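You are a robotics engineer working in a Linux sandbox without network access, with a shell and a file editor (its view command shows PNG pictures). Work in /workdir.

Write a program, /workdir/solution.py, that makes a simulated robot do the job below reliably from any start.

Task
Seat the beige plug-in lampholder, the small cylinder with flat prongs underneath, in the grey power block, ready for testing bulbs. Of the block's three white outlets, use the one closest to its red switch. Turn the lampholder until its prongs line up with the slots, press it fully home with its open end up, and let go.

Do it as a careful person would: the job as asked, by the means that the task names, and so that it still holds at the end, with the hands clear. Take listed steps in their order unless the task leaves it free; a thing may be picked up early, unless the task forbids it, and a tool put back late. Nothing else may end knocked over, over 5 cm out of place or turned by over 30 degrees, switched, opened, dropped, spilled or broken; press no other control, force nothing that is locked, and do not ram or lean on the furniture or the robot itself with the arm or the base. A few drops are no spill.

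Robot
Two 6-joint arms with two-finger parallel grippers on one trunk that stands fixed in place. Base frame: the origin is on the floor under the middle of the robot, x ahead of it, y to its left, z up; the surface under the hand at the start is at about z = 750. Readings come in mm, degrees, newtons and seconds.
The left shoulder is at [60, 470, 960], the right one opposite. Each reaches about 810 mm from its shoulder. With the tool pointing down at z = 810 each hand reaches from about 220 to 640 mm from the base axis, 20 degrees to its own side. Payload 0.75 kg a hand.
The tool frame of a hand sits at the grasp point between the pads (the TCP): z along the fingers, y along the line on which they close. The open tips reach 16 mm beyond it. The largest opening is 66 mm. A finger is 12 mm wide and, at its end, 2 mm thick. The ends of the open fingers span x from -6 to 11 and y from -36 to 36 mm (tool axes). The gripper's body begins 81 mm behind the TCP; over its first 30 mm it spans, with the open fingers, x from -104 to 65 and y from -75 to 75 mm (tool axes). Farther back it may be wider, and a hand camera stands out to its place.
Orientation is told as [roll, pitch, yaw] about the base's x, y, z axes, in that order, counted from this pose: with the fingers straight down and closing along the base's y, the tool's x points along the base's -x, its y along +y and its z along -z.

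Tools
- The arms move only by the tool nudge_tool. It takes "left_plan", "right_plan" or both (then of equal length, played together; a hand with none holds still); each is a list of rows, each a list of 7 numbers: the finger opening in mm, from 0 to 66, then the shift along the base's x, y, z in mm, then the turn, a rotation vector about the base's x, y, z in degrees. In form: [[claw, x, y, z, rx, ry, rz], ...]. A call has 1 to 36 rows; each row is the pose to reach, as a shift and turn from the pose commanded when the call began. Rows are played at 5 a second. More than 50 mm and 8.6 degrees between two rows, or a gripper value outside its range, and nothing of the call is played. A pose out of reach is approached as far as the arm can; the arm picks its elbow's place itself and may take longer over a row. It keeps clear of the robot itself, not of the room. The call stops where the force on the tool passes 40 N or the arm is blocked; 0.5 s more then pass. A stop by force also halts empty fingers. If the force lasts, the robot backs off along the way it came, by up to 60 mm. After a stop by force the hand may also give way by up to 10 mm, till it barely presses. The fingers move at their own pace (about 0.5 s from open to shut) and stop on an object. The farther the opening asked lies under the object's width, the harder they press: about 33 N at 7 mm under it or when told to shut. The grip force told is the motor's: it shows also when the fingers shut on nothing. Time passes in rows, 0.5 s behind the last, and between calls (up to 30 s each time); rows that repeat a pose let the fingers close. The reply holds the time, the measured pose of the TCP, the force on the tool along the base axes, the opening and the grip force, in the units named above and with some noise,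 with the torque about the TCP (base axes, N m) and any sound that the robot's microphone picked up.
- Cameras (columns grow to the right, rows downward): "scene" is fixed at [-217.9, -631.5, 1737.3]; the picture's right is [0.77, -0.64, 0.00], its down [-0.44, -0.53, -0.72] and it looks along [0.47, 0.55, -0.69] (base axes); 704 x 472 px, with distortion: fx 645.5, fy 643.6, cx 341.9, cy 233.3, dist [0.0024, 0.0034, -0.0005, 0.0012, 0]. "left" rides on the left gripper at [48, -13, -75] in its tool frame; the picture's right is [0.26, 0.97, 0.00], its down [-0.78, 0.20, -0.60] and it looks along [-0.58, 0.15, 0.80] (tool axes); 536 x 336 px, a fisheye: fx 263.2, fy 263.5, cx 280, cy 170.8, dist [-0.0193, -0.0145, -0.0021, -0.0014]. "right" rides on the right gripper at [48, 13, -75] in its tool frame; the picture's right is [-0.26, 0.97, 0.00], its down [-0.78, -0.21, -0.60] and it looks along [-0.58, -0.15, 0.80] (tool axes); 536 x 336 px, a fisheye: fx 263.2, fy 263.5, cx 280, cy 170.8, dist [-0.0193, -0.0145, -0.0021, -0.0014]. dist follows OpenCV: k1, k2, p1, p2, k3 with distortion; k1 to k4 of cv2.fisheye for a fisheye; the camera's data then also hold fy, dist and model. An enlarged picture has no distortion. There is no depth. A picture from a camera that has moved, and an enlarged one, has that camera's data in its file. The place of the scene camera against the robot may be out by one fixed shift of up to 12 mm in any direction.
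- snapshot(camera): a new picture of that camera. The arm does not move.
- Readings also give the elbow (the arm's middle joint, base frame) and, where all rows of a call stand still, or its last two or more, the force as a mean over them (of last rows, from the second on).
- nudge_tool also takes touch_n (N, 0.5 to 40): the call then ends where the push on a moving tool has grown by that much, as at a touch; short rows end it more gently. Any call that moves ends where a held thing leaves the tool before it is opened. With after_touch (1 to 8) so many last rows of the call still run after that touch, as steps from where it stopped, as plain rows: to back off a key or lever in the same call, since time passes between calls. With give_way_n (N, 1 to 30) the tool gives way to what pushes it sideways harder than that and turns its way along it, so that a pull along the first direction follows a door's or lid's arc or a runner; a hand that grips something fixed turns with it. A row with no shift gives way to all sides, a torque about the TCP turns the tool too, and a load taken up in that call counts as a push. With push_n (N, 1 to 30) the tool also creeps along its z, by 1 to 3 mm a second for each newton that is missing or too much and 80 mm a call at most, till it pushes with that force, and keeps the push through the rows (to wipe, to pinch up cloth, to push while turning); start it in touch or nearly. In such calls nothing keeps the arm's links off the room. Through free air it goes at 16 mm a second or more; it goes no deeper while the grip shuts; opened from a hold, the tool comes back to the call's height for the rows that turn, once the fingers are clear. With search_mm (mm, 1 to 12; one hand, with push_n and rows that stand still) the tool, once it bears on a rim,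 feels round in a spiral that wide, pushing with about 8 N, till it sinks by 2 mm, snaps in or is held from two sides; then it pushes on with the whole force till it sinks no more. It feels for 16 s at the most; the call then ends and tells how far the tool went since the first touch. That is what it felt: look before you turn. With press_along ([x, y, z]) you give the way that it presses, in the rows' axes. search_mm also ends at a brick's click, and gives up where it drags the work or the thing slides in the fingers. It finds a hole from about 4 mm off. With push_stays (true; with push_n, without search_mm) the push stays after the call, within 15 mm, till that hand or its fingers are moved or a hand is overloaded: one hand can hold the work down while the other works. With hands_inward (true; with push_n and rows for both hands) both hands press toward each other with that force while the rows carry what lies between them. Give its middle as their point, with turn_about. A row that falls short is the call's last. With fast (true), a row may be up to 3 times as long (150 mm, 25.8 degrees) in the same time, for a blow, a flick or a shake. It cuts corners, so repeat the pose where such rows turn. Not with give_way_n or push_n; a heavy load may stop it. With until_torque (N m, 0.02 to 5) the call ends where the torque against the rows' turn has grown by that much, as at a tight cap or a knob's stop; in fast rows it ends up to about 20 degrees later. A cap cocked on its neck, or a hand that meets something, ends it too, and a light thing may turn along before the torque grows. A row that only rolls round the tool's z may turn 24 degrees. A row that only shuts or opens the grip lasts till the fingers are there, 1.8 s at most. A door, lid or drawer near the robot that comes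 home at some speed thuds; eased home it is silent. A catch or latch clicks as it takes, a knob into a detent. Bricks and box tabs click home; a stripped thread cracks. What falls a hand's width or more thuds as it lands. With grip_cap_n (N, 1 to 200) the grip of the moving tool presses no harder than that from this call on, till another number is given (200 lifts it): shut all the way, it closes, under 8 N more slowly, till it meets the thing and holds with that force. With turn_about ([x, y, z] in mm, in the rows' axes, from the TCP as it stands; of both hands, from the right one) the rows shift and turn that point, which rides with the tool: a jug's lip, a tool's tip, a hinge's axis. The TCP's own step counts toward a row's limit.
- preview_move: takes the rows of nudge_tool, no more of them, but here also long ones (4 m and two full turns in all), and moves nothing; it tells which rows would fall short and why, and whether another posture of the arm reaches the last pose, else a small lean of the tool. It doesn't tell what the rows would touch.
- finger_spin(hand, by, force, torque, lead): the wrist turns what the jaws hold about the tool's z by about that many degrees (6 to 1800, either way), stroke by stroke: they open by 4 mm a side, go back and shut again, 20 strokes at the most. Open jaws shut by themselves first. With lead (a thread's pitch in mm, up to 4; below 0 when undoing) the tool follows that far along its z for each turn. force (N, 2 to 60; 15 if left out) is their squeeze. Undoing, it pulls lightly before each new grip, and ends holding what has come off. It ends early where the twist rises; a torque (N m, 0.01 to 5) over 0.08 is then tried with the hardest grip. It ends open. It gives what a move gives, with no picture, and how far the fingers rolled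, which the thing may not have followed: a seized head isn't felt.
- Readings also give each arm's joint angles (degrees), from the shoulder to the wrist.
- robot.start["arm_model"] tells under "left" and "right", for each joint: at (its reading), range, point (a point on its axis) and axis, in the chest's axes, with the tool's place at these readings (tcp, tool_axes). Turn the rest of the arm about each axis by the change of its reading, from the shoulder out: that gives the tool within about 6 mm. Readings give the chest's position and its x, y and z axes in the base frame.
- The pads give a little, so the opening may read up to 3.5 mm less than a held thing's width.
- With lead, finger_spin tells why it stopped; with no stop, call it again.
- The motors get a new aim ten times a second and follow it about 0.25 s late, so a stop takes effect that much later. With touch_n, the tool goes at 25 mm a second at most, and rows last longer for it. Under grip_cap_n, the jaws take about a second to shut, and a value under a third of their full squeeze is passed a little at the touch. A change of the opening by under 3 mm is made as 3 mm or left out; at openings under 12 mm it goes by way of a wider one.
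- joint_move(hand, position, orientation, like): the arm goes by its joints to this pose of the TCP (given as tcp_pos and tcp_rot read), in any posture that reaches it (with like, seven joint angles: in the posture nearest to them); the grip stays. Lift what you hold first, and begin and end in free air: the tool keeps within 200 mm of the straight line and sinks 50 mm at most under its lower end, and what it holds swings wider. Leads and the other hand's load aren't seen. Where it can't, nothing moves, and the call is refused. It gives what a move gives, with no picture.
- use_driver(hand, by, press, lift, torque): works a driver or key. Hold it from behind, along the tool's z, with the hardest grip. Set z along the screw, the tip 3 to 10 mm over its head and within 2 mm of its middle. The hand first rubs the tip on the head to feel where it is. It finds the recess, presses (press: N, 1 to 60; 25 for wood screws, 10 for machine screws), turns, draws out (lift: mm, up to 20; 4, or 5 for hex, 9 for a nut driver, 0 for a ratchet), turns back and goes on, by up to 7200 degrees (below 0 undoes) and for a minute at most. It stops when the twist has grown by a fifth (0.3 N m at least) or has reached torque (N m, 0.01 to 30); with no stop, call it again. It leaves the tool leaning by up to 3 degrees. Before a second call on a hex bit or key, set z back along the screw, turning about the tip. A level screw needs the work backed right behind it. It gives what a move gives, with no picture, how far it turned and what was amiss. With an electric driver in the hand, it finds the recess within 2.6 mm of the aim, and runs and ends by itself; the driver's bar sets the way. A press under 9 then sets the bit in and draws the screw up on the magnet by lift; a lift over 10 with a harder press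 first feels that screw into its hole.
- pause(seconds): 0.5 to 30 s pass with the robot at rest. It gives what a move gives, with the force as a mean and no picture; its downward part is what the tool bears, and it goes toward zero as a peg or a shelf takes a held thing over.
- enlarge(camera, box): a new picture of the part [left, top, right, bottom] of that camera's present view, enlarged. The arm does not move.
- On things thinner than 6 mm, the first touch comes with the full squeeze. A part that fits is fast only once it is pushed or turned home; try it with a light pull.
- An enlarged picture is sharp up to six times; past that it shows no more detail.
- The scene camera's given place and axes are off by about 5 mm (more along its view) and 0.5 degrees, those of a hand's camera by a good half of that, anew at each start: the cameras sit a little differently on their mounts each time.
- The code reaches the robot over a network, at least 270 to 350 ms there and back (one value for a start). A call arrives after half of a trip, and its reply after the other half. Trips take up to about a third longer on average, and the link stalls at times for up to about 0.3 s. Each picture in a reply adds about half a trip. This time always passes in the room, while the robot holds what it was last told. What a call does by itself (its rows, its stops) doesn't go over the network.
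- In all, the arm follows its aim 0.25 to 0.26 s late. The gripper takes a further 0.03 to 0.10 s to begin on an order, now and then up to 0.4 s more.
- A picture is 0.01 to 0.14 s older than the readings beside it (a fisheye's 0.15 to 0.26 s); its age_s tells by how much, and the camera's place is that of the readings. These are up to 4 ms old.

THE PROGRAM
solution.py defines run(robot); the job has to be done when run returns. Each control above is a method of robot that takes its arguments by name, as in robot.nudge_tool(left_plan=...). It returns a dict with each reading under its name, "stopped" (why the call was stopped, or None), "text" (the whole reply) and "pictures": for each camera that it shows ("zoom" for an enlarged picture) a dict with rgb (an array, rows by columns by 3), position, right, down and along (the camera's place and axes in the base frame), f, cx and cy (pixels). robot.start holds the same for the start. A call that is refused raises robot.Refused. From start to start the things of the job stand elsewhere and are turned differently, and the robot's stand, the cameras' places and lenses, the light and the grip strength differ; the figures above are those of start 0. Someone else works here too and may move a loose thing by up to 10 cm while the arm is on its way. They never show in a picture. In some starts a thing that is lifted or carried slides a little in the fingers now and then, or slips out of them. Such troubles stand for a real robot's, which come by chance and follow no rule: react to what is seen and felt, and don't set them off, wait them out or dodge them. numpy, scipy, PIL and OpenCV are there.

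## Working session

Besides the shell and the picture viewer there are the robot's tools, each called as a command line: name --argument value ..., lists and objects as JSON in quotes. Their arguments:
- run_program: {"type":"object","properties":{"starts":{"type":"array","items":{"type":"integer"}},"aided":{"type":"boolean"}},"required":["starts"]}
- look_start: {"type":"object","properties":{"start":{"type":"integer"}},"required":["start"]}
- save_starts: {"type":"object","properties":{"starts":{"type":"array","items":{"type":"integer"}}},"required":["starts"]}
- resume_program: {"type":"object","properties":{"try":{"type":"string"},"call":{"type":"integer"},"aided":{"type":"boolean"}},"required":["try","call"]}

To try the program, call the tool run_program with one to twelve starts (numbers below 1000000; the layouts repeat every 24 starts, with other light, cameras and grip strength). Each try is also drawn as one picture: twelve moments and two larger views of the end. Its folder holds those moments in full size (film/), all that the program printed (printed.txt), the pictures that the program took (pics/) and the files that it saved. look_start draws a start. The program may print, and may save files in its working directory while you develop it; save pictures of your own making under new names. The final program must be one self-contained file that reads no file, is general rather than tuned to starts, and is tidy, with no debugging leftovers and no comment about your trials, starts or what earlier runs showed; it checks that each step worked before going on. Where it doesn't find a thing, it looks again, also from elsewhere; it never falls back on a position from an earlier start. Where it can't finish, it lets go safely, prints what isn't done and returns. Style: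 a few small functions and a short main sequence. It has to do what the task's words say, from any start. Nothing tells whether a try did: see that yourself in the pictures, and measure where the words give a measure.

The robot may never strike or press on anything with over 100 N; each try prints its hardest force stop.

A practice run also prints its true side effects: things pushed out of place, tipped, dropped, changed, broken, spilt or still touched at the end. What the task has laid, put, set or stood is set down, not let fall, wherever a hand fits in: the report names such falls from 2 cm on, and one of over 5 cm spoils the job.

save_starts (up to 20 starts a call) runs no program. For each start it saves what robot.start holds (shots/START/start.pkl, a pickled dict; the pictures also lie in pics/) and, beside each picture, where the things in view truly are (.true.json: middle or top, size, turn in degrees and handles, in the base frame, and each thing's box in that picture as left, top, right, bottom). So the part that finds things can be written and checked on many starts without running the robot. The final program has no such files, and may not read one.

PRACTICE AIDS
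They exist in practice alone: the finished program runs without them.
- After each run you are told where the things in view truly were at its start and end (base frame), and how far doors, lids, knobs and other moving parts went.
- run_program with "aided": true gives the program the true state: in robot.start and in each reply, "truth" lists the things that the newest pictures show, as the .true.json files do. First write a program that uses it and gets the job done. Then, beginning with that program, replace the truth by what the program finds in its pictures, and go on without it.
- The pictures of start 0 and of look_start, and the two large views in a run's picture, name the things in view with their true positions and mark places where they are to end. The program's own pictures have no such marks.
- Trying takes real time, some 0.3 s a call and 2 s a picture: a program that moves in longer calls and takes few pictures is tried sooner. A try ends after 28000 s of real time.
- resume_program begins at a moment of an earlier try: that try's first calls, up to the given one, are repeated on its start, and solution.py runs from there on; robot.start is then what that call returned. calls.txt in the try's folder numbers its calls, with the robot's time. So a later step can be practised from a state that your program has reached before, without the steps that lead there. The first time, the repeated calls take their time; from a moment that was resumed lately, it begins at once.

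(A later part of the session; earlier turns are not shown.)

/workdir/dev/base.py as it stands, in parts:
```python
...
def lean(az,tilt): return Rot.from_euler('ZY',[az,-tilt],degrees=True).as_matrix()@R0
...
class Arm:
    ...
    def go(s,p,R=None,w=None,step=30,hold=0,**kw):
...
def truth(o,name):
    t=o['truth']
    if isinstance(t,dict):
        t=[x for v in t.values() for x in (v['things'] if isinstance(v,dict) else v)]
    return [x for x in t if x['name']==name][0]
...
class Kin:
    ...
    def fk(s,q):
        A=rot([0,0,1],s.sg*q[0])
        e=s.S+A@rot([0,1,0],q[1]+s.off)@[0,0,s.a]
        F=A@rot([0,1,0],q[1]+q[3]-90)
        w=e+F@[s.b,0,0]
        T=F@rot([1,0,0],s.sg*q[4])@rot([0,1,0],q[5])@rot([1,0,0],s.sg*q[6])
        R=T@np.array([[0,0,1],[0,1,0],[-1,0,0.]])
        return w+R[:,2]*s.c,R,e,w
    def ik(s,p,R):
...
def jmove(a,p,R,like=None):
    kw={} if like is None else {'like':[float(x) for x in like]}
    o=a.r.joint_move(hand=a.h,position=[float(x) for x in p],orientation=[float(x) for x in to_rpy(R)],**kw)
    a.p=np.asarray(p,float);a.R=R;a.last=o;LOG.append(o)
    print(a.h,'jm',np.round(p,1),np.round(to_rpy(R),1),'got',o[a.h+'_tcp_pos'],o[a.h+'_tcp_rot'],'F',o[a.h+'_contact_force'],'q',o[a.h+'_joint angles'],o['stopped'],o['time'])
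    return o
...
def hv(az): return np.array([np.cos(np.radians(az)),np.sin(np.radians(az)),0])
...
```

View /workdir/m.png

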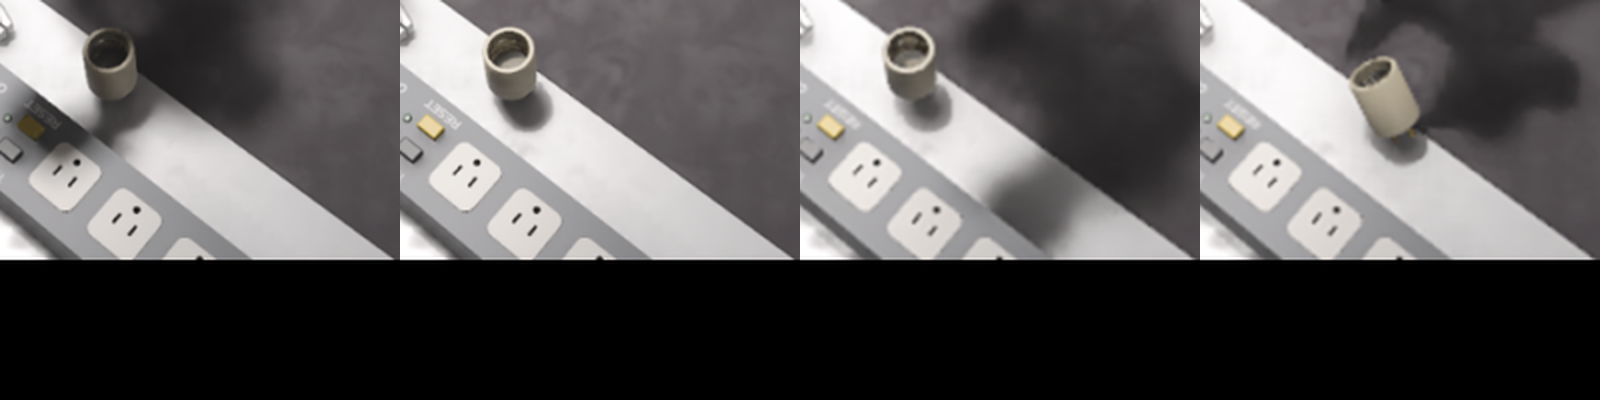

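```bash
cd /workdir && ls && ls dev runs && cat dev/base.py
```

```text
dev
m.png
m0.png
m1.png
m2.png
mont.py
pics
runs
shots
solution.py
start0
t.py
tl.py
tl2.py
dev:
base.py
e1.py
e2.py
e3.py
e4.py
e5.py

runs:
003_start0
004_start0
005_start0
006_start0
007_start0
008_start0
008_start1
009_start1
009_start12
009_start16
009_start19
009_start4
009_start7
010_start16
import numpy as np, cv2, pickle
from scipy.spatial.transform import Rotation as Rot
R0=np.diag([-1.,1,-1])
def rpy(r): return Rot.from_euler('xyz',r,degrees=True).as_matrix()@R0
def to_rpy(R): return Rot.from_matrix(R@R0).as_euler('xyz',degrees=True)
def lean(az,tilt): return Rot.from_euler('ZY',[az,-tilt],degrees=True).as_matrix()@R0
def project(pic,P):
    P=np.asarray(P,float)-pic['position']
    x,y,z=P@pic['right'],P@pic['down'],P@pic['along']
    fy=pic.get('fy',pic['f'])
    if pic.get('model')=='fisheye':
        r=np.hypot(x,y)+1e-9;t=np.arctan2(r,z);k=pic['dist']
        td=t*(1+k[0]*t**2+k[1]*t**4+k[2]*t**6+k[3]*t**8)
        u,v=x/r*td,y/r*td
    else: u,v=x/z,y/z
    return np.stack([pic['f']*u+pic['cx'],fy*v+pic['cy']],-1)
LOG=[]
class Arm:
    def __init__(s,robot,h):
        s.r=robot;s.h=h;s.last=robot.start
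        s.p=np.array(robot.start[h+'_tcp_pos'],float);s.R=rpy(robot.start[h+'_tcp_rot']);s.w=66
    def go(s,p,R=None,w=None,step=30,hold=0,**kw):
        R=s.R if R is None else R; w=s.w if w is None else w
        d=np.asarray(p,float)-s.p; rv=Rot.from_matrix(R@s.R.T).as_rotvec(degrees=True)
        n=int(max(1,np.ceil(np.linalg.norm(d)/step),np.ceil(np.linalg.norm(rv)/7)))
        rows=[[w,*(d*k/n),*(rv*k/n)] for k in range(1,n+1)]
        rows+= [rows[-1]]*hold
        o=s.r.nudge_tool(**{s.h+'_plan':[[float(x) for x in r] for r in rows]},**kw)
        s.p=np.asarray(p,float);s.R=R;s.w=w;s.last=o
        print(s.h,'cmd',np.round(p,1),np.round(to_rpy(R),1),'got',o[s.h+'_tcp_pos'],o[s.h+'_tcp_rot'],'F',o[s.h+'_contact_force'],'q',o[s.h+'_joint angles'],'w',o[s.h+'_width'],o['stopped'],list(o.get('pictures',{})))
        LOG.append(o)
        return o
def zoom(robot,cam,c,half):
    W,H=(704,472) if cam=='scene' else (536,336)
    c=[np.clip(c[0],half[0],W-half[0]),np.clip(c[1],half[1],H-half[1])]
    o=robot.enlarge(camera=cam,box=[int(c[0]-half[0]),int(c[1]-half[1]),int(c[0]+half[0]),int(c[1]+half[1])])
    LOG.append(o)
    return o['pictures']['zoom']
def truth(o,name):
    t=o['truth']
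    if isinstance(t,dict):
        t=[x for v in t.values() for x in (v['things'] if isinstance(v,dict) else v)]
    return [x for x in t if x['name']==name][0]
def rot(axis,deg): return Rot.from_rotvec(np.asarray(axis,float)*np.radians(deg)).as_matrix()
class Kin:
    def __init__(s,start,h):
        m=start['arm_model'][h]; s.h=h
        s.S=np.array(m['point'][1])+np.array(start['chest position'])*[0,0,1]
        s.sg=m['axis'][0][2]; s.range=np.array(m['range'])
        P=np.array(m['point']); s.a=np.linalg.norm(P[3]-P[1]); s.b=np.linalg.norm(P[5]-P[3]); s.c=np.linalg.norm(np.array(m['tcp'])-P[5])
        e=P[3]-P[1]; az=np.radians(m['at'][0]*s.sg)
        s.off=np.degrees(np.arctan2(e[0]*np.cos(az)+e[1]*np.sin(az),e[2]))-m['at'][1]
    def fk(s,q):
        A=rot([0,0,1],s.sg*q[0])
        e=s.S+A@rot([0,1,0],q[1]+s.off)@[0,0,s.a]
        F=A@rot([0,1,0],q[1]+q[3]-90)
        w=e+F@[s.b,0,0]
        T=F@rot([1,0,0],s.sg*q[4])@rot([0,1,0],q[5])@rot([1,0,0],s.sg*q[6])
        R=T@np.array([[0,0,1],[0,1,0],[-1,0,0.]])
        return w+R[:,2]*s.c,R,e,w
    def ik(s,p,R):
        w=np.asarray(p)-R[:,2]*s.c-s.S
        az=np.degrees(np.arctan2(w[1],w[0])); r=np.hypot(w[0],w[1]); d=np.linalg.norm(w)
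        c=(s.a**2+s.b**2-d*d)/(2*s.a*s.b)
        if abs(c)>=1: return []
        inner=np.degrees(np.arccos(c)); up=np.degrees(np.arctan2(w[2],r)+np.arccos((s.a**2+d*d-s.b**2)/(2*s.a*d)))
        q1=90-up-s.off; q3=180-inner+s.off
        F=rot([0,0,1],az)@rot([0,1,0],q1+q3-90)
        M=F.T@R@np.array([[0,0,1],[0,1,0],[-1,0,0.]]).T
        a,b,c=Rot.from_matrix(M).as_euler('XYX',degrees=True)
        wrap=lambda x:(x+180)%360-180
        out=[[s.sg*az,q1,0,q3,s.sg*a,b,s.sg*c],[s.sg*az,q1,0,q3,s.sg*wrap(a+180),-b,s.sg*wrap(c+180)]]
        return [np.array(q) for q in out if np.all((q>=s.range[:,0])&(q<=s.range[:,1]))]
def jmove(a,p,R,like=None):
    kw={} if like is None else {'like':[float(x) for x in like]}
    o=a.r.joint_move(hand=a.h,position=[float(x) for x in p],orientation=[float(x) for x in to_rpy(R)],**kw)
    a.p=np.asarray(p,float);a.R=R;a.last=o;LOG.append(o)
    print(a.h,'jm',np.round(p,1),np.round(to_rpy(R),1),'got',o[a.h+'_tcp_pos'],o[a.h+'_tcp_rot'],'F',o[a.h+'_contact_force'],'q',o[a.h+'_joint angles'],o['stopped'],o['time'])
    return o
def snap(robot,cam):
    o=robot.snapshot(camera=cam);LOG.append(o);return o['pictures'][cam]
def hv(az): return np.array([np.cos(np.radians(az)),np.sin(np.radians(az)),0])
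def jac(k,q):
    p,R,_,_=k.fk(q);J=[]
    for j in [0,1,3,4,5,6]:
        d=np.array(q,float);d[j]+=.01;p2,R2,_,_=k.fk(d)
        J.append(np.r_[(p2-p)/1000,Rot.from_matrix(R2@R.T).as_rotvec()]/np.radians(.01))
    return np.array(J).T
```

```bash
cd /workdir && cat dev/e4.py && cat dev/e5.py && cat runs/009_start16/calls.txt | cut -c1-220
```

```text
BODY=np.array([(30,75,-81),(30,-75,-81),(65,30,-72),(65,-30,-72),(65,0,-105),(-104,25,-81),(-104,-25,-81),(25,55,-50),(25,-55,-50),(8,38,16),(8,-38,16),(40,40,-200),(40,-40,-200),(30,75,-111),(30,-75,-111)],float)
def ok(k,p,R,O,sing=15):
    P=p+BODY@R.T
    if np.any((P[:,0]<200)&(P[:,2]<853)): return []
    blk=(np.abs(P[:,0]-O[0])<45)&(P[:,1]>O[1]-215)&(P[:,1]<O[1]+140)&(P[:,2]<815)
    if blk.any(): return []
    return [q for q in k.ik(p,R) if q[3]>42 and abs(q[5])>sing and q[1]<64 and -98<q[5]<119 and abs(q[4])<165 and abs(q[6])<165]
def run(robot):
    t=truth(robot.start,'plug-in lampholder');L=np.array(t['centre']);O=np.array(truth(robot.start,'right bench outlet')['centre'])+[0,0,9]
    A={h:Arm(robot,h) for h in ['left','right']};K={h:Kin(robot.start,h) for h in A}
    D=[]
    def park(h): 
        s=1 if h=='left' else -1
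        jmove(A[h],[350,330*s,1030],lean(-20*s,0),[20,0,0,90,0,90,0])
    for h in A: park(h)
    D.append(('scene',snap(robot,'scene')))
    for h in A:
        s=1 if h=='left' else -1
        jmove(A[h],[330,110*s,1000],lean(-15*s,-15),[50,30,0,60,0,100,40])
        D.append(('survey',snap(robot,h)))
        park(h)
    best=None
    for h in A:
        for az in range(-180,180,10):
            p=np.r_[L[:2],800]-hv(az)*50;R=lean(az,53)
            q=ok(K[h],p,R,O);q2=ok(K[h],p+[0,0,80],R,O)
            if q and q2:
                c=abs(q[0][3]-95)+abs(abs(q[0][5])-45)
                if best is None or c<best[0]: best=(c,h,az,min(q2,key=lambda x:abs(x[4])+abs(x[6])))
    _,h,az,q=best;a=A[h];R=lean(az,53);p=np.r_[L[:2],800]-hv(az)*50
    jmove(a,p+[0,0,80],R,q)
    a.go(p+[0,0,15],R,hold=3)
    pic=snap(robot,h);D.append(('side',pic))
    D.append(('sidezoom',zoom(robot,h,project(pic,L),(95,95))))
    a.go(p+[0,0,90],R)
    best=None
    for az in range(-180,180,10):
        p=O+[0,0,55]-hv(az)*30;R=lean(az,53)
        q=ok(K[h],p,R,O);q2=ok(K[h],p+[0,0,60],R,O)
        if q and q2:
            c=abs(q[0][3]-95)+abs(abs(q[0][5])-45)
            if best is None or c<best[0]: best=(c,az,min(q2,key=lambda x:abs(x[4])+abs(x[6])))
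    if best:
        _,az,q=best;p=O+[0,0,55]-hv(az)*30;R=lean(az,53)
        jmove(a,p+[0,0,60],R,q);a.go(p,R,hold=3)
        pic=snap(robot,h);D.append(('block',pic))
        D.append(('blockzoom',zoom(robot,h,project(pic,O),(120,80))))
    pickle.dump(dict(D=D,L=t,O=O,h=h),open('log.pkl','wb'))
def run(robot):
    for i in range(8):
        robot.pause(seconds=3)
        o=robot.enlarge(camera='scene',box=[0,0,704,472]) if 0 else robot.snapshot(camera='scene')
        t=truth(o,'plug-in lampholder');print(i,t['centre'],t['yaw'],t['tilt'],end='; ')
1 1.6 s joint_move
2 3.2 s joint_move
3 3.5 s snapshot
4 5.6 s joint_move
5 5.9 s snapshot
6 7.9 s joint_move
7 9.8 s joint_move
8 10.1 s snapshot
9 12.1 s joint_move
10 15.8 s joint_move
11 17.8 s nudge_tool
12 18.2 s snapshot
13 18.7 s enlarge
14 20.4 s nudge_tool
15 23.3 s joint_move
16 25.2 s nudge_tool
17 25.5 s snapshot
18 26.1 s enlarge
```

```bash
cd /workdir && cat > dev/e6.py <<'EOF'
BODY=np.array([(30,75,-81),(30,-75,-81),(65,30,-72),(65,-30,-72),(65,0,-105),(-104,25,-81),(-104,-25,-81),(25,55,-50),(25,-55,-50),(8,38,16),(8,-38,16),(40,40,-200),(40,-40,-200),(30,75,-111),(30,-75,-111)],float)
def ok(k,p,R,O,sing=15):
    P=p+BODY@R.T
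    if np.any((P[:,0]<200)&(P[:,2]<853)): return []
    blk=(np.abs(P[:,0]-O[0])<45)&(P[:,1]>O[1]-215)&(P[:,1]<O[1]+140)&(P[:,2]<815)
    if blk.any(): return []
    return [q for q in k.ik(p,R) if q[3]>42 and abs(q[5])>sing and q[1]<64 and -98<q[5]<119 and abs(q[4])<165 and abs(q[6])<165]
import builtins
_p=builtins.print
def print(*a,**k): pass
def run(robot):
    t=truth(robot.start,'plug-in lampholder');L=np.array(t['centre']);O=np.array(truth(robot.start,'right bench outlet')['centre'])+[0,0,9]
    A={h:Arm(robot,h) for h in ['left','right']};K={h:Kin(robot.start,h) for h in A}
    def rep(tag,o=None):
        s=robot.snapshot(camera='scene')
        try: t=truth(s,'plug-in lampholder');t=(t['centre'],t['yaw'],t['tilt'])
        except Exception: t=None
        _p(tag,t,o and (o['time'],o[h+'_tcp_pos']))
    def park(h): 
        s=1 if h=='left' else -1
        jmove(A[h],[350,330*s,1030],lean(-20*s,0),[20,0,0,90,0,90,0])
    for h in A: park(h)
    rep('park')
    best=None
    for h in A:
        for az in range(-180,180,10):
            p=np.r_[L[:2],800]-hv(az)*50;R=lean(az,53)
            q=ok(K[h],p,R,O);q2=ok(K[h],p+[0,0,80],R,O)
            if q and q2:
                c=abs(q[0][3]-95)+abs(abs(q[0][5])-45)
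                if best is None or c<best[0]: best=(c,h,az,min(q2,key=lambda x:abs(x[4])+abs(x[6])))
    _,h,az,q=best;a=A[h];R=lean(az,53);p=np.r_[L[:2],800]-hv(az)*50
    _p(h,az)
    rep('high',jmove(a,p+[0,0,180],R,q))
    for z in [140,100,60,15]:
        rep(z,a.go(p+[0,0,z],R,hold=2))
    rep('wait',robot.pause(seconds=2))
EOF
cat dev/base.py dev/e6.py > solution.py
```

```text
(no output)
```

run_program --starts '[16,4,12]' --aided true

```text
start 16: the program ran to its end; ended at 20 s after 15 calls; force stops 0; side effects: none; picture: runs/011_start16/film.png
truly, at the start (base frame, mm): plug-in lampholder middle [461.0, -76.0, 778.0], turned 161.0 degrees; right bench outlet middle [540.0, -45.0, 781.0], turned -90.0 degrees; dimmer knob middle [540.0, -213.0, 797.0], turned to 135.0 degrees (shut -135.0, open 135.0); power block switch middle [540.0, -142.0, 794.0], turned to -12.0 degrees (shut -12.0, open 12.0); reset button middle [530.0, -84.0, 792.0], slid to -0.0 (shut 0.0, open 3.0); pliers middle [483.0, -249.0, 758.0], turned 88.0 degrees; test button middle [550.0, -84.0, 792.0], slid to -0.0 (shut 0.0, open 3.0); insulating tape middle [550.0, -322.0, 759.0], turned -90.0 degrees; battery cap middle [625.0, 73.0, 759.0], turned 99.0 degrees; cross screwdriver middle [645.0, -225.0, 765.0], turned -84.0 degrees; voltage pen middle [635.0, 0.0, 759.0], turned 99.0 degrees; outlet tester middle [628.0, 159.0, 763.0], turned -107.0 degrees
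truly, at the end (base frame, mm): plug-in lampholder middle [461.0, -76.0, 778.0], turned 161.0 degrees; right bench outlet middle [540.0, -45.0, 781.0], turned -90.0 degrees; reset button middle [530.0, -84.0, 792.0], slid to -0.0 (shut 0.0, open 3.0); test button middle [550.0, -84.0, 792.0], slid to -0.0 (shut 0.0, open 3.0); power block switch middle [540.0, -142.0, 794.0], turned to -12.0 degrees (shut -12.0, open 12.0); dimmer knob middle [540.0, -213.0, 797.0], turned to 135.0 degrees (shut -135.0, open 135.0); pliers middle [483.0, -249.0, 758.0], turned 88.0 degrees; voltage pen middle [635.0, 0.0, 759.0], turned 99.0 degrees; battery cap middle [625.0, 73.0, 759.0], turned 99.0 degrees; cross screwdriver middle [645.0, -225.0, 765.0], turned -84.0 degrees; insulating tape middle [550.0, -322.0, 759.0], turned -90.0 degrees; outlet tester middle [628.0, 159.0, 763.0], turned -107.0 degrees; chrome cover plate middle [750.0, -80.0, 760.0], turned -90.0 degrees; extension cord middle [492.0, 538.0, 754.0]; neutral cord tail middle [481.0, 585.0, 753.0]; live cord tail middle [497.0, 601.0, 753.0]
truly, parts that move: dimmer knob turns from -135 (shut) to 135 (open) degrees: 135 at the start, 135 to 135 on the way, 135 at the end; power block switch turns from -12 (shut) to 12 (open) degrees: -12 at the start, -12 to -12 on the way, -12 at the end; reset button slides from 0 (shut) to 3 (open) mm: -0 at the start, -0 to -0 on the way, -0 at the end; test button slides from 0 (shut) to 3 (open) mm: -0 at the start, -0 to -0 on the way, -0 at the end
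park ([461.0, -76.0, 778.0], 161.0, 0) None
right 0
high ([461.0, -76.0, 778.0], 161.0, 0) (7.5, [410.8, -78.9, 973.4])
140 ([461.0, -76.0, 778.0], 161.0, 0) (9.7, [410.8, -75.9, 936.3])
100 ([461.0, -76.0, 778.0], 161.0, 0) (11.9, [410.6, -76.6, 896.4])
60 ([461.0, -76.0, 778.0], 161.0, 0) (14.1, [410.4, -76.5, 856.4])
15 ([461.0, -76.0, 778.0], 161.0, 0) (16.3, [409.6, -77.5, 811.7])
wait ([461.0, -76.0, 778.0], 161.0, 0) (19.7, [409.4, -77.8, 811.0])

start 4: the program ran to its end; ended at 18 s after 15 calls; force stops 0; side effects: none; picture: runs/011_start4/film.png
truly, at the start (base frame, mm): plug-in lampholder middle [348.0, 67.0, 778.0], turned 150.0 degrees; right bench outlet middle [490.0, -45.0, 781.0], turned -90.0 degrees; reset button middle [480.0, -84.0, 792.0], slid to -0.0 (shut 0.0, open 3.0); power block switch middle [490.0, -142.0, 794.0], turned to -12.0 degrees (shut -12.0, open 12.0); test button middle [500.0, -84.0, 792.0], slid to -0.0 (shut 0.0, open 3.0); dimmer knob middle [490.0, -213.0, 797.0], turned to 135.0 degrees (shut -135.0, open 135.0); pliers middle [433.0, -249.0, 758.0], turned 88.0 degrees; battery cap middle [575.0, 73.0, 759.0], turned 99.0 degrees; outlet tester middle [578.0, 159.0, 763.0], turned -107.0 degrees; voltage pen middle [585.0, 0.0, 759.0], turned 99.0 degrees; insulating tape middle [500.0, -322.0, 759.0], turned -90.0 degrees; cross screwdriver middle [595.0, -225.0, 765.0], turned -84.0 degrees; fourth lampholder middle [529.0, 453.0, 767.0], turned to 0.0 degrees (shut -2.0, open 2.0)
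truly, at the end (base frame, mm): plug-in lampholder middle [348.0, 67.0, 778.0], turned 150.0 degrees; right bench outlet middle [490.0, -45.0, 781.0], turned -90.0 degrees; reset button middle [480.0, -84.0, 792.0], slid to -0.0 (shut 0.0, open 3.0); test button middle [500.0, -84.0, 792.0], slid to -0.0 (shut 0.0, open 3.0); power block switch middle [490.0, -142.0, 794.0], turned to -12.0 degrees (shut -12.0, open 12.0); battery cap middle [575.0, 73.0, 759.0], turned 99.0 degrees; voltage pen middle [585.0, 0.0, 759.0], turned 99.0 degrees; dimmer knob middle [490.0, -213.0, 797.0], turned to 135.0 degrees (shut -135.0, open 135.0); outlet tester middle [578.0, 159.0, 763.0], turned -107.0 degrees; pliers middle [433.0, -249.0, 758.0], turned 88.0 degrees; cross screwdriver middle [595.0, -225.0, 765.0], turned -84.0 degrees; fourth lampholder middle [529.0, 453.0, 767.0], turned to 0.0 degrees (shut -2.0, open 2.0); extension cord middle [442.0, 538.0, 754.0]; chrome cover plate middle [700.0, -80.0, 760.0], turned -90.0 degrees; insulating tape middle [500.0, -322.0, 759.0], turned -90.0 degrees; neutral cord tail middle [431.0, 585.0, 753.0]
truly, parts that move: reset button slides from 0 (shut) to 3 (open) mm: -0 at the start, -0 to -0 on the way, -0 at the end; power block switch turns from -12 (shut) to 12 (open) degrees: -12 at the start, -12 to -12 on the way, -12 at the end; test button slides from 0 (shut) to 3 (open) mm: -0 at the start, -0 to -0 on the way, -0 at the end; dimmer knob turns from -135 (shut) to 135 (open) degrees: 135 at the start, 135 to 135 on the way, 135 at the end; fourth lampholder turns from -2 (shut) to 2 (open) degrees: 0 at the start, 0 to 0 on the way, 0 at the end
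park ([348.0, 67.0, 778.0], 150.0, 0) None
right 100
high ([348.0, 67.0, 778.0], 150.0, 0) (5.9, [355.0, 13.2, 971.7])
140 ([348.0, 67.0, 778.0], 150.0, 0) (8.0, [356.6, 16.9, 937.7])
100 ([348.0, 67.0, 778.0], 150.0, 0) (10.1, [356.4, 17.2, 897.5])
60 ([348.0, 67.0, 778.0], 150.0, 0) (12.1, [354.7, 16.7, 858.0])
15 ([348.0, 67.0, 778.0], 150.0, 0) (14.2, [354.5, 16.5, 812.3])
wait ([348.0, 67.0, 778.0], 150.0, 0) (17.5, [354.1, 16.2, 811.4])

start 12: the program ran to its end; ended at 19 s after 15 calls; force stops 0; side effects: none; picture: runs/011_start12/film.png
truly, at the start (base frame, mm): plug-in lampholder middle [452.0, 8.0, 778.0], turned 111.0 degrees; right bench outlet middle [540.0, 5.0, 781.0], turned -90.0 degrees; power block switch middle [540.0, -92.0, 794.0], turned to -12.0 degrees (shut -12.0, open 12.0); dimmer knob middle [540.0, -163.0, 797.0], turned to 135.0 degrees (shut -135.0, open 135.0); reset button middle [530.0, -34.0, 792.0], slid to -0.0 (shut 0.0, open 3.0); pliers middle [483.0, -199.0, 758.0], turned 88.0 degrees; test button middle [550.0, -34.0, 792.0], slid to -0.0 (shut 0.0, open 3.0); insulating tape middle [550.0, -272.0, 759.0], turned -90.0 degrees; cross screwdriver middle [645.0, -175.0, 765.0], turned -84.0 degrees; voltage pen middle [635.0, 50.0, 759.0], turned 99.0 degrees
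truly, at the end (base frame, mm): plug-in lampholder middle [452.0, 8.0, 778.0], turned 111.0 degrees; right bench outlet middle [540.0, 5.0, 781.0], turned -90.0 degrees; reset button middle [530.0, -34.0, 792.0], slid to -0.0 (shut 0.0, open 3.0); test button middle [550.0, -34.0, 792.0], slid to -0.0 (shut 0.0, open 3.0); power block switch middle [540.0, -92.0, 794.0], turned to -12.0 degrees (shut -12.0, open 12.0); dimmer knob middle [540.0, -163.0, 797.0], turned to 135.0 degrees (shut -135.0, open 135.0); voltage pen middle [635.0, 50.0, 759.0], turned 99.0 degrees; pliers middle [483.0, -199.0, 758.0], turned 88.0 degrees; cross screwdriver middle [645.0, -175.0, 765.0], turned -84.0 degrees; outlet tester middle [628.0, 209.0, 763.0], turned -107.0 degrees; insulating tape middle [550.0, -272.0, 759.0], turned -90.0 degrees; chrome cover plate middle [750.0, -30.0, 760.0], turned -90.0 degrees; sponge middle [650.0, -470.0, 816.0]
truly, parts that move: power block switch turns from -12 (shut) to 12 (open) degrees: -12 at the start, -12 to -12 on the way, -12 at the end; dimmer knob turns from -135 (shut) to 135 (open) degrees: 135 at the start, 135 to 135 on the way, 135 at the end; reset button slides from 0 (shut) to 3 (open) mm: -0 at the start, -0 to -0 on the way, -0 at the end; test button slides from 0 (shut) to 3 (open) mm: -0 at the start, -0 to -0 on the way, -0 at the end; fourth lampholder turns from -2 (shut) to 2 (open) degrees: 0 at the start, 0 to 0 on the way, 0 at the end
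park ([452.0, 8.0, 778.0], 111.0, 0) None
left -10
high ([452.0, 8.0, 778.0], 111.0, 0) (6.0, [402.0, 21.6, 970.8])
140 ([452.0, 8.0, 778.0], 111.0, 0) (8.2, [403.8, 17.4, 937.5])
100 ([452.0, 8.0, 778.0], 111.0, 0) (10.4, [403.5, 17.9, 897.4])
60 ([452.0, 8.0, 778.0], 111.0, 0) (12.8, [402.5, 18.6, 858.1])
15 ([452.0, 8.0, 778.0], 111.0, 0) (15.0, [402.1, 19.1, 812.1])
wait ([452.0, 8.0, 778.0], 111.0, 0) (18.4, [401.8, 19.5, 810.9])
```

```bash
cd /workdir && for s in 16 4 12 1; do echo start $s; grep -a -E "jm|cmd" runs/009_start$s/printed.txt | sed -n 4,8p | cut -c1-230; done
```

```text
start 16
start 4
start 12
start 1
```

```bash
cd /workdir && ls runs/009_start16 runs/009_start16/film; cat runs/009_start16/printed.txt | head -20 | cut -c1-250; python3 - <<'EOF'
import pickle
D=pickle.load(open('runs/009_start16/log.pkl','rb'))
print(D.keys(),D['h'],D['L'])
EOF
```

```text
runs/009_start16:
calls.txt
film
film.png
log.pkl
pics
printed.txt
solution.py

runs/009_start16/film:
00_0s.png
01_0s.png
02_4s.png
03_4s.png
04_10s.png
05_10s.png
06_16s.png
07_16s.png
08_23s.png
09_23s.png
10_26s.png
11_26s.png
dict_keys(['D', 'L', 'O', 'h']) right {'name': 'plug-in lampholder', 'centre': [461.0, -76.0, 778.0], 'size': [35.0, 35.0, 57.0], 'yaw': 161.0, 'tilt': 0, 'foot_top_z': [750.0, 807.0]}
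```

```bash
cd /workdir && diff runs/009_start16/solution.py <(cat dev/base.py dev/e4.py) ; cat > t.py <<'EOF'
import pickle
exec(open('dev/base.py').read());exec(open('dev/e4.py').read())
for s in [16,4,12,1,7,19]:
    st=pickle.load(open(f'shots/{s}/start.pkl','rb'))
    D=pickle.load(open(f'runs/009_start{s}/log.pkl','rb'));L=np.array(D['L']['centre']);O=D['O']
    K={h:Kin(st,h) for h in ['left','right']};best=None
    for h in K:
        for az in range(-180,180,10):
            p=np.r_[L[:2],800]-hv(az)*50;R=lean(az,53)
            q=ok(K[h],p,R,O);q2=ok(K[h],p+[0,0,80],R,O)
            if q and q2:
                c=abs(q[0][3]-95)+abs(abs(q[0][5])-45)
                if best is None or c<best[0]: best=(c,h,az,min(q2,key=lambda x:abs(x[4])+abs(x[6])))
    _,h,az,q=best;sg=1 if h=='left' else -1
    q0=min(K[h].ik([350,330*sg,1030],lean(-20*sg,0)),key=lambda x:np.abs(x-[20,0,0,90,0,90,0]).sum())
    m=[]
    for t in np.linspace(0,1,41):
        p,R,_,_=K[h].fk(q0+(q-q0)*t);P=p+BODY@R.T
        d=np.hypot(np.maximum(np.linalg.norm(P[:,:2]-L[:2],axis=1)-17.5,0),np.maximum(P[:,2]-807,0))
        m.append((d.min(),t,P[:,2].min()))
    print(s,h,az,np.round(q0),np.round(q),np.round(min(m),2),round(min(x[2] for x in m)))
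EOF
python3 t.py
```

```text
30c30
<         if 0: print(s.h,'cmd',np.round(p,1),np.round(to_rpy(R),1),'got',o[s.h+'_tcp_pos'],o[s.h+'_tcp_rot'],'F',o[s.h+'_contact_force'],'q',o[s.h+'_joint angles'],'w',o[s.h+'_width'],o['stopped'],list(o.get('pictures',{})))
---
>         print(s.h,'cmd',np.round(p,1),np.round(to_rpy(R),1),'got',o[s.h+'_tcp_pos'],o[s.h+'_tcp_rot'],'F',o[s.h+'_contact_force'],'q',o[s.h+'_joint angles'],'w',o[s.h+'_width'],o['stopped'],list(o.get('pictures',{})))
78c78
<     if 0: print(a.h,'jm',np.round(p,1),np.round(to_rpy(R),1),'got',o[a.h+'_tcp_pos'],o[a.h+'_tcp_rot'],'F',o[a.h+'_contact_force'],'q',o[a.h+'_joint angles'],o['stopped'],o['time'])
---
>     print(a.h,'jm',np.round(p,1),np.round(to_rpy(R),1),'got',o[a.h+'_tcp_pos'],o[a.h+'_tcp_rot'],'F',o[a.h+'_contact_force'],'q',o[a.h+'_joint angles'],o['stopped'],o['time'])
16 right 0 [ 26.  -7.   0. 103.   0.  83.   6.] [ 64.  31.   0.  98. 109. -50. -67.] [ 69.14   1.   863.98] 864
4 right 100 [ 26.  -7.   0. 103.  -0.  83.   6.] [  46.   34.    0.   91.   71.   43. -105.] [ 69.14   1.   863.98] 864
12 left -10 [ 26.  -7.   0. 103.  -0.  83.   6.] [ 66.  35.   0.  91. -70.  45. 106.] [ 67.33   0.98 868.52] 864
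1 left -120 [ 26.  -7.   0. 103.  -0.  83.   6.] [  52.   30.    0.   99. -111.  -53.   65.] [ 69.14   1.   863.98] 864
7 left -110 [ 26.  -7.   0. 103.  -0.  83.   6.] [  40.   33.    0.   94.   67.   55. -113.] [ 69.14   1.   863.98] 864
19 right 20 [ 26.  -7.   0. 103.  -0.  83.   6.] [ 75.  33.   0.  94. -72.  43. 107.] [ 66.54   0.98 868.59] 864
```

```bash
cd /workdir && cat > dev/e7.py <<'EOF'
def run(robot):
    for i in range(12):
        o=robot.snapshot(camera='scene')
        t=truth(o,'plug-in lampholder');print(i,t['centre'],t['yaw'],t['tilt'],end='; ')
        if i>3: robot.pause(seconds=2)
    print(t)
EOF
cat dev/base.py dev/e7.py > solution.py
```

```text
(no output)
```

resume_program --try "009_start16" --call 10 --aided true

```text
start 16: the program ran to its end; ended at 45 s after 20 calls; force stops 0; side effects: none; picture: runs/012_start16/film.png
truly, at the start (base frame, mm): plug-in lampholder middle [461.0, -76.0, 778.0], turned 161.0 degrees; right bench outlet middle [540.0, -45.0, 781.0], turned -90.0 degrees; dimmer knob middle [540.0, -213.0, 797.0], turned to 135.0 degrees (shut -135.0, open 135.0); power block switch middle [540.0, -142.0, 794.0], turned to -12.0 degrees (shut -12.0, open 12.0); reset button middle [530.0, -84.0, 792.0], slid to -0.0 (shut 0.0, open 3.0); pliers middle [483.0, -249.0, 758.0], turned 88.0 degrees; test button middle [550.0, -84.0, 792.0], slid to -0.0 (shut 0.0, open 3.0); insulating tape middle [550.0, -322.0, 759.0], turned -90.0 degrees; battery cap middle [625.0, 73.0, 759.0], turned 99.0 degrees; cross screwdriver middle [645.0, -225.0, 765.0], turned -84.0 degrees; voltage pen middle [635.0, 0.0, 759.0], turned 99.0 degrees; outlet tester middle [628.0, 159.0, 763.0], turned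 -107.0 degrees
truly, at the end (base frame, mm): plug-in lampholder middle [416.0, -20.0, 768.0], turned 152.0 degrees; right bench outlet middle [540.0, -45.0, 781.0], turned -90.0 degrees; reset button middle [530.0, -84.0, 792.0], slid to -0.0 (shut 0.0, open 3.0); test button middle [550.0, -84.0, 792.0], slid to -0.0 (shut 0.0, open 3.0); power block switch middle [540.0, -142.0, 794.0], turned to -12.0 degrees (shut -12.0, open 12.0); dimmer knob middle [540.0, -213.0, 797.0], turned to 135.0 degrees (shut -135.0, open 135.0); pliers middle [483.0, -249.0, 758.0], turned 88.0 degrees; voltage pen middle [635.0, 0.0, 759.0], turned 99.0 degrees; battery cap middle [625.0, 73.0, 759.0], turned 99.0 degrees; cross screwdriver middle [645.0, -225.0, 765.0], turned -84.0 degrees; insulating tape middle [550.0, -322.0, 759.0], turned -90.0 degrees; outlet tester middle [628.0, 159.0, 763.0], turned -107.0 degrees; chrome cover plate middle [750.0, -80.0, 760.0], turned -90.0 degrees; extension cord middle [492.0, 538.0, 754.0]; neutral cord tail middle [481.0, 585.0, 753.0]; live cord tail middle [497.0, 601.0, 753.0]
truly, parts that move: dimmer knob turns from -135 (shut) to 135 (open) degrees: 135 at the start, 135 to 135 on the way, 135 at the end; power block switch turns from -12 (shut) to 12 (open) degrees: -12 at the start, -12 to -12 on the way, -12 at the end; reset button slides from 0 (shut) to 3 (open) mm: -0 at the start, -0 to -0 on the way, -0 at the end; test button slides from 0 (shut) to 3 (open) mm: -0 at the start, -0 to -0 on the way, -0 at the end
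0 [429.0, -27.0, 768.0] 151.0 90; 1 [418.0, -20.0, 768.0] 152.0 90; 2 [416.0, -20.0, 768.0] 152.0 90; 3 [416.0, -20.0, 768.0] 152.0 90; 4 [416.0, -20.0, 768.0] 152.0 90; 5 [416.0, -20.0, 768.0] 152.0 90; 6 [416.0, -20.0, 768.0] 152.0 90; 7 [416.0, -20.0, 768.0] 152.0 90; 8 [416.0, -20.0, 768.0] 152.0 90; 9 [416.0, -20.0, 768.0] 152.0 90; 10 [416.0, -20.0, 768.0] 152.0 90; 11 [416.0, -20.0, 768.0] 152.0 90; {'name': 'plug-in lampholder', 'centre': [416.0, -20.0, 768.0], 'size': [35.0, 35.0, 57.0], 'yaw': 152.0, 'tilt': 90, 'foot_top_z': [743.0, 792.0]}
```

```bash
cd /workdir && python3 - <<'EOF'
import pickle,cv2,numpy as np
ims=[]
for s in [4,12,16,1,7,19]:
    D=dict(pickle.load(open(f'runs/009_start{s}/log.pkl','rb'))['D'])
    a=D['side']['rgb'][::-1,::-1]
    ims.append(a)
m=np.vstack([np.hstack(ims[:3]),np.hstack(ims[3:])])
cv2.imwrite('m.png',m[...,::-1])
EOF
```

```text
(no output)
```

View /workdir/m.png

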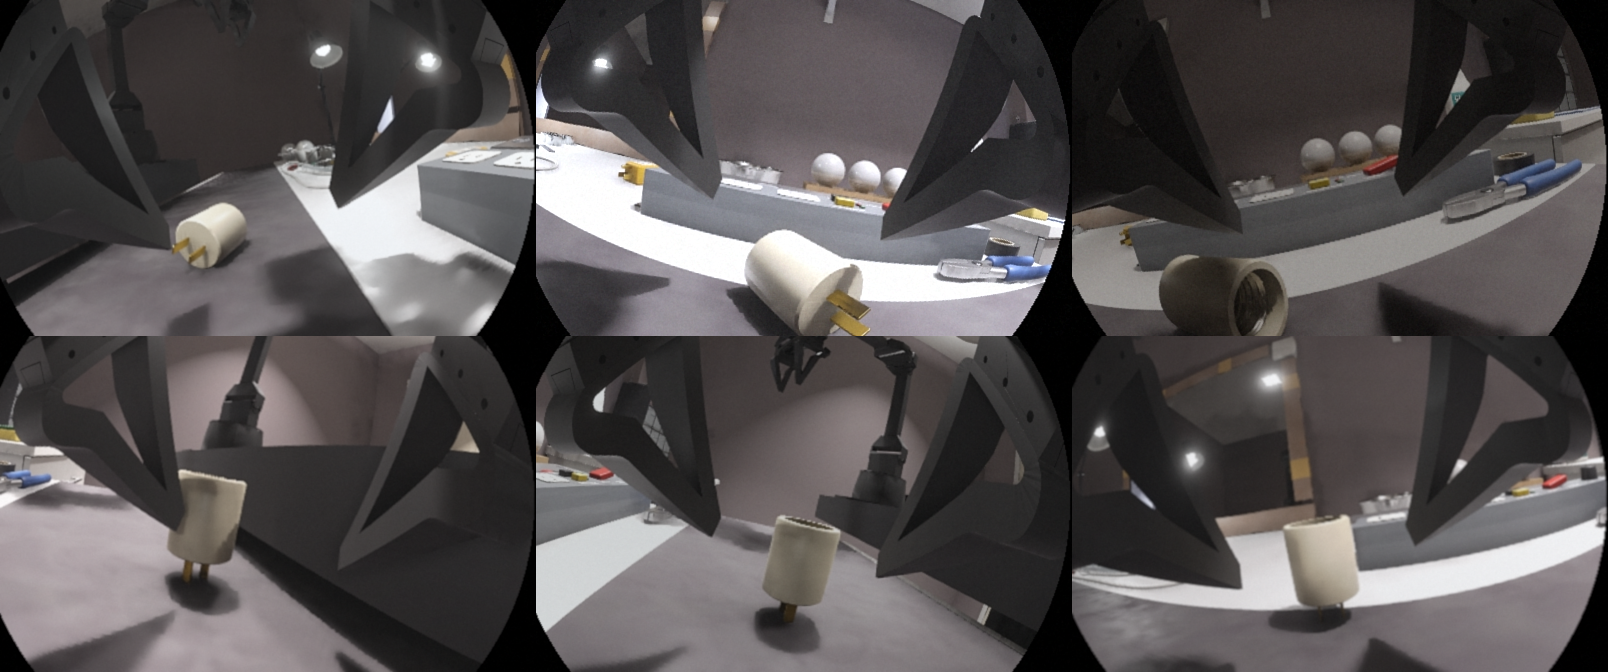

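```bash
cd /workdir && python3 - <<'EOF'
import pickle,cv2,numpy as np
ims=[];im2=[]
for s in [1,7,19]:
    D=dict(pickle.load(open(f'runs/009_start{s}/log.pkl','rb'))['D'])
    ims.append(D['sidezoom']['rgb'][::-1,::-1])
for s in [1,16,12]:
    D=dict(pickle.load(open(f'runs/009_start{s}/log.pkl','rb'))['D'])
    a=D['blockzoom']['rgb'][::-1,::-1];print(a.shape,D['blockzoom']['f'])
    im2.append(a)
m=np.vstack([np.hstack(ims),np.hstack(im2)])
cv2.imwrite('m.png',m[...,::-1])
EOF
```

```text
(536, 536, 3) 441.5
(536, 536, 3) 441.5
(536, 536, 3) 441.5
```

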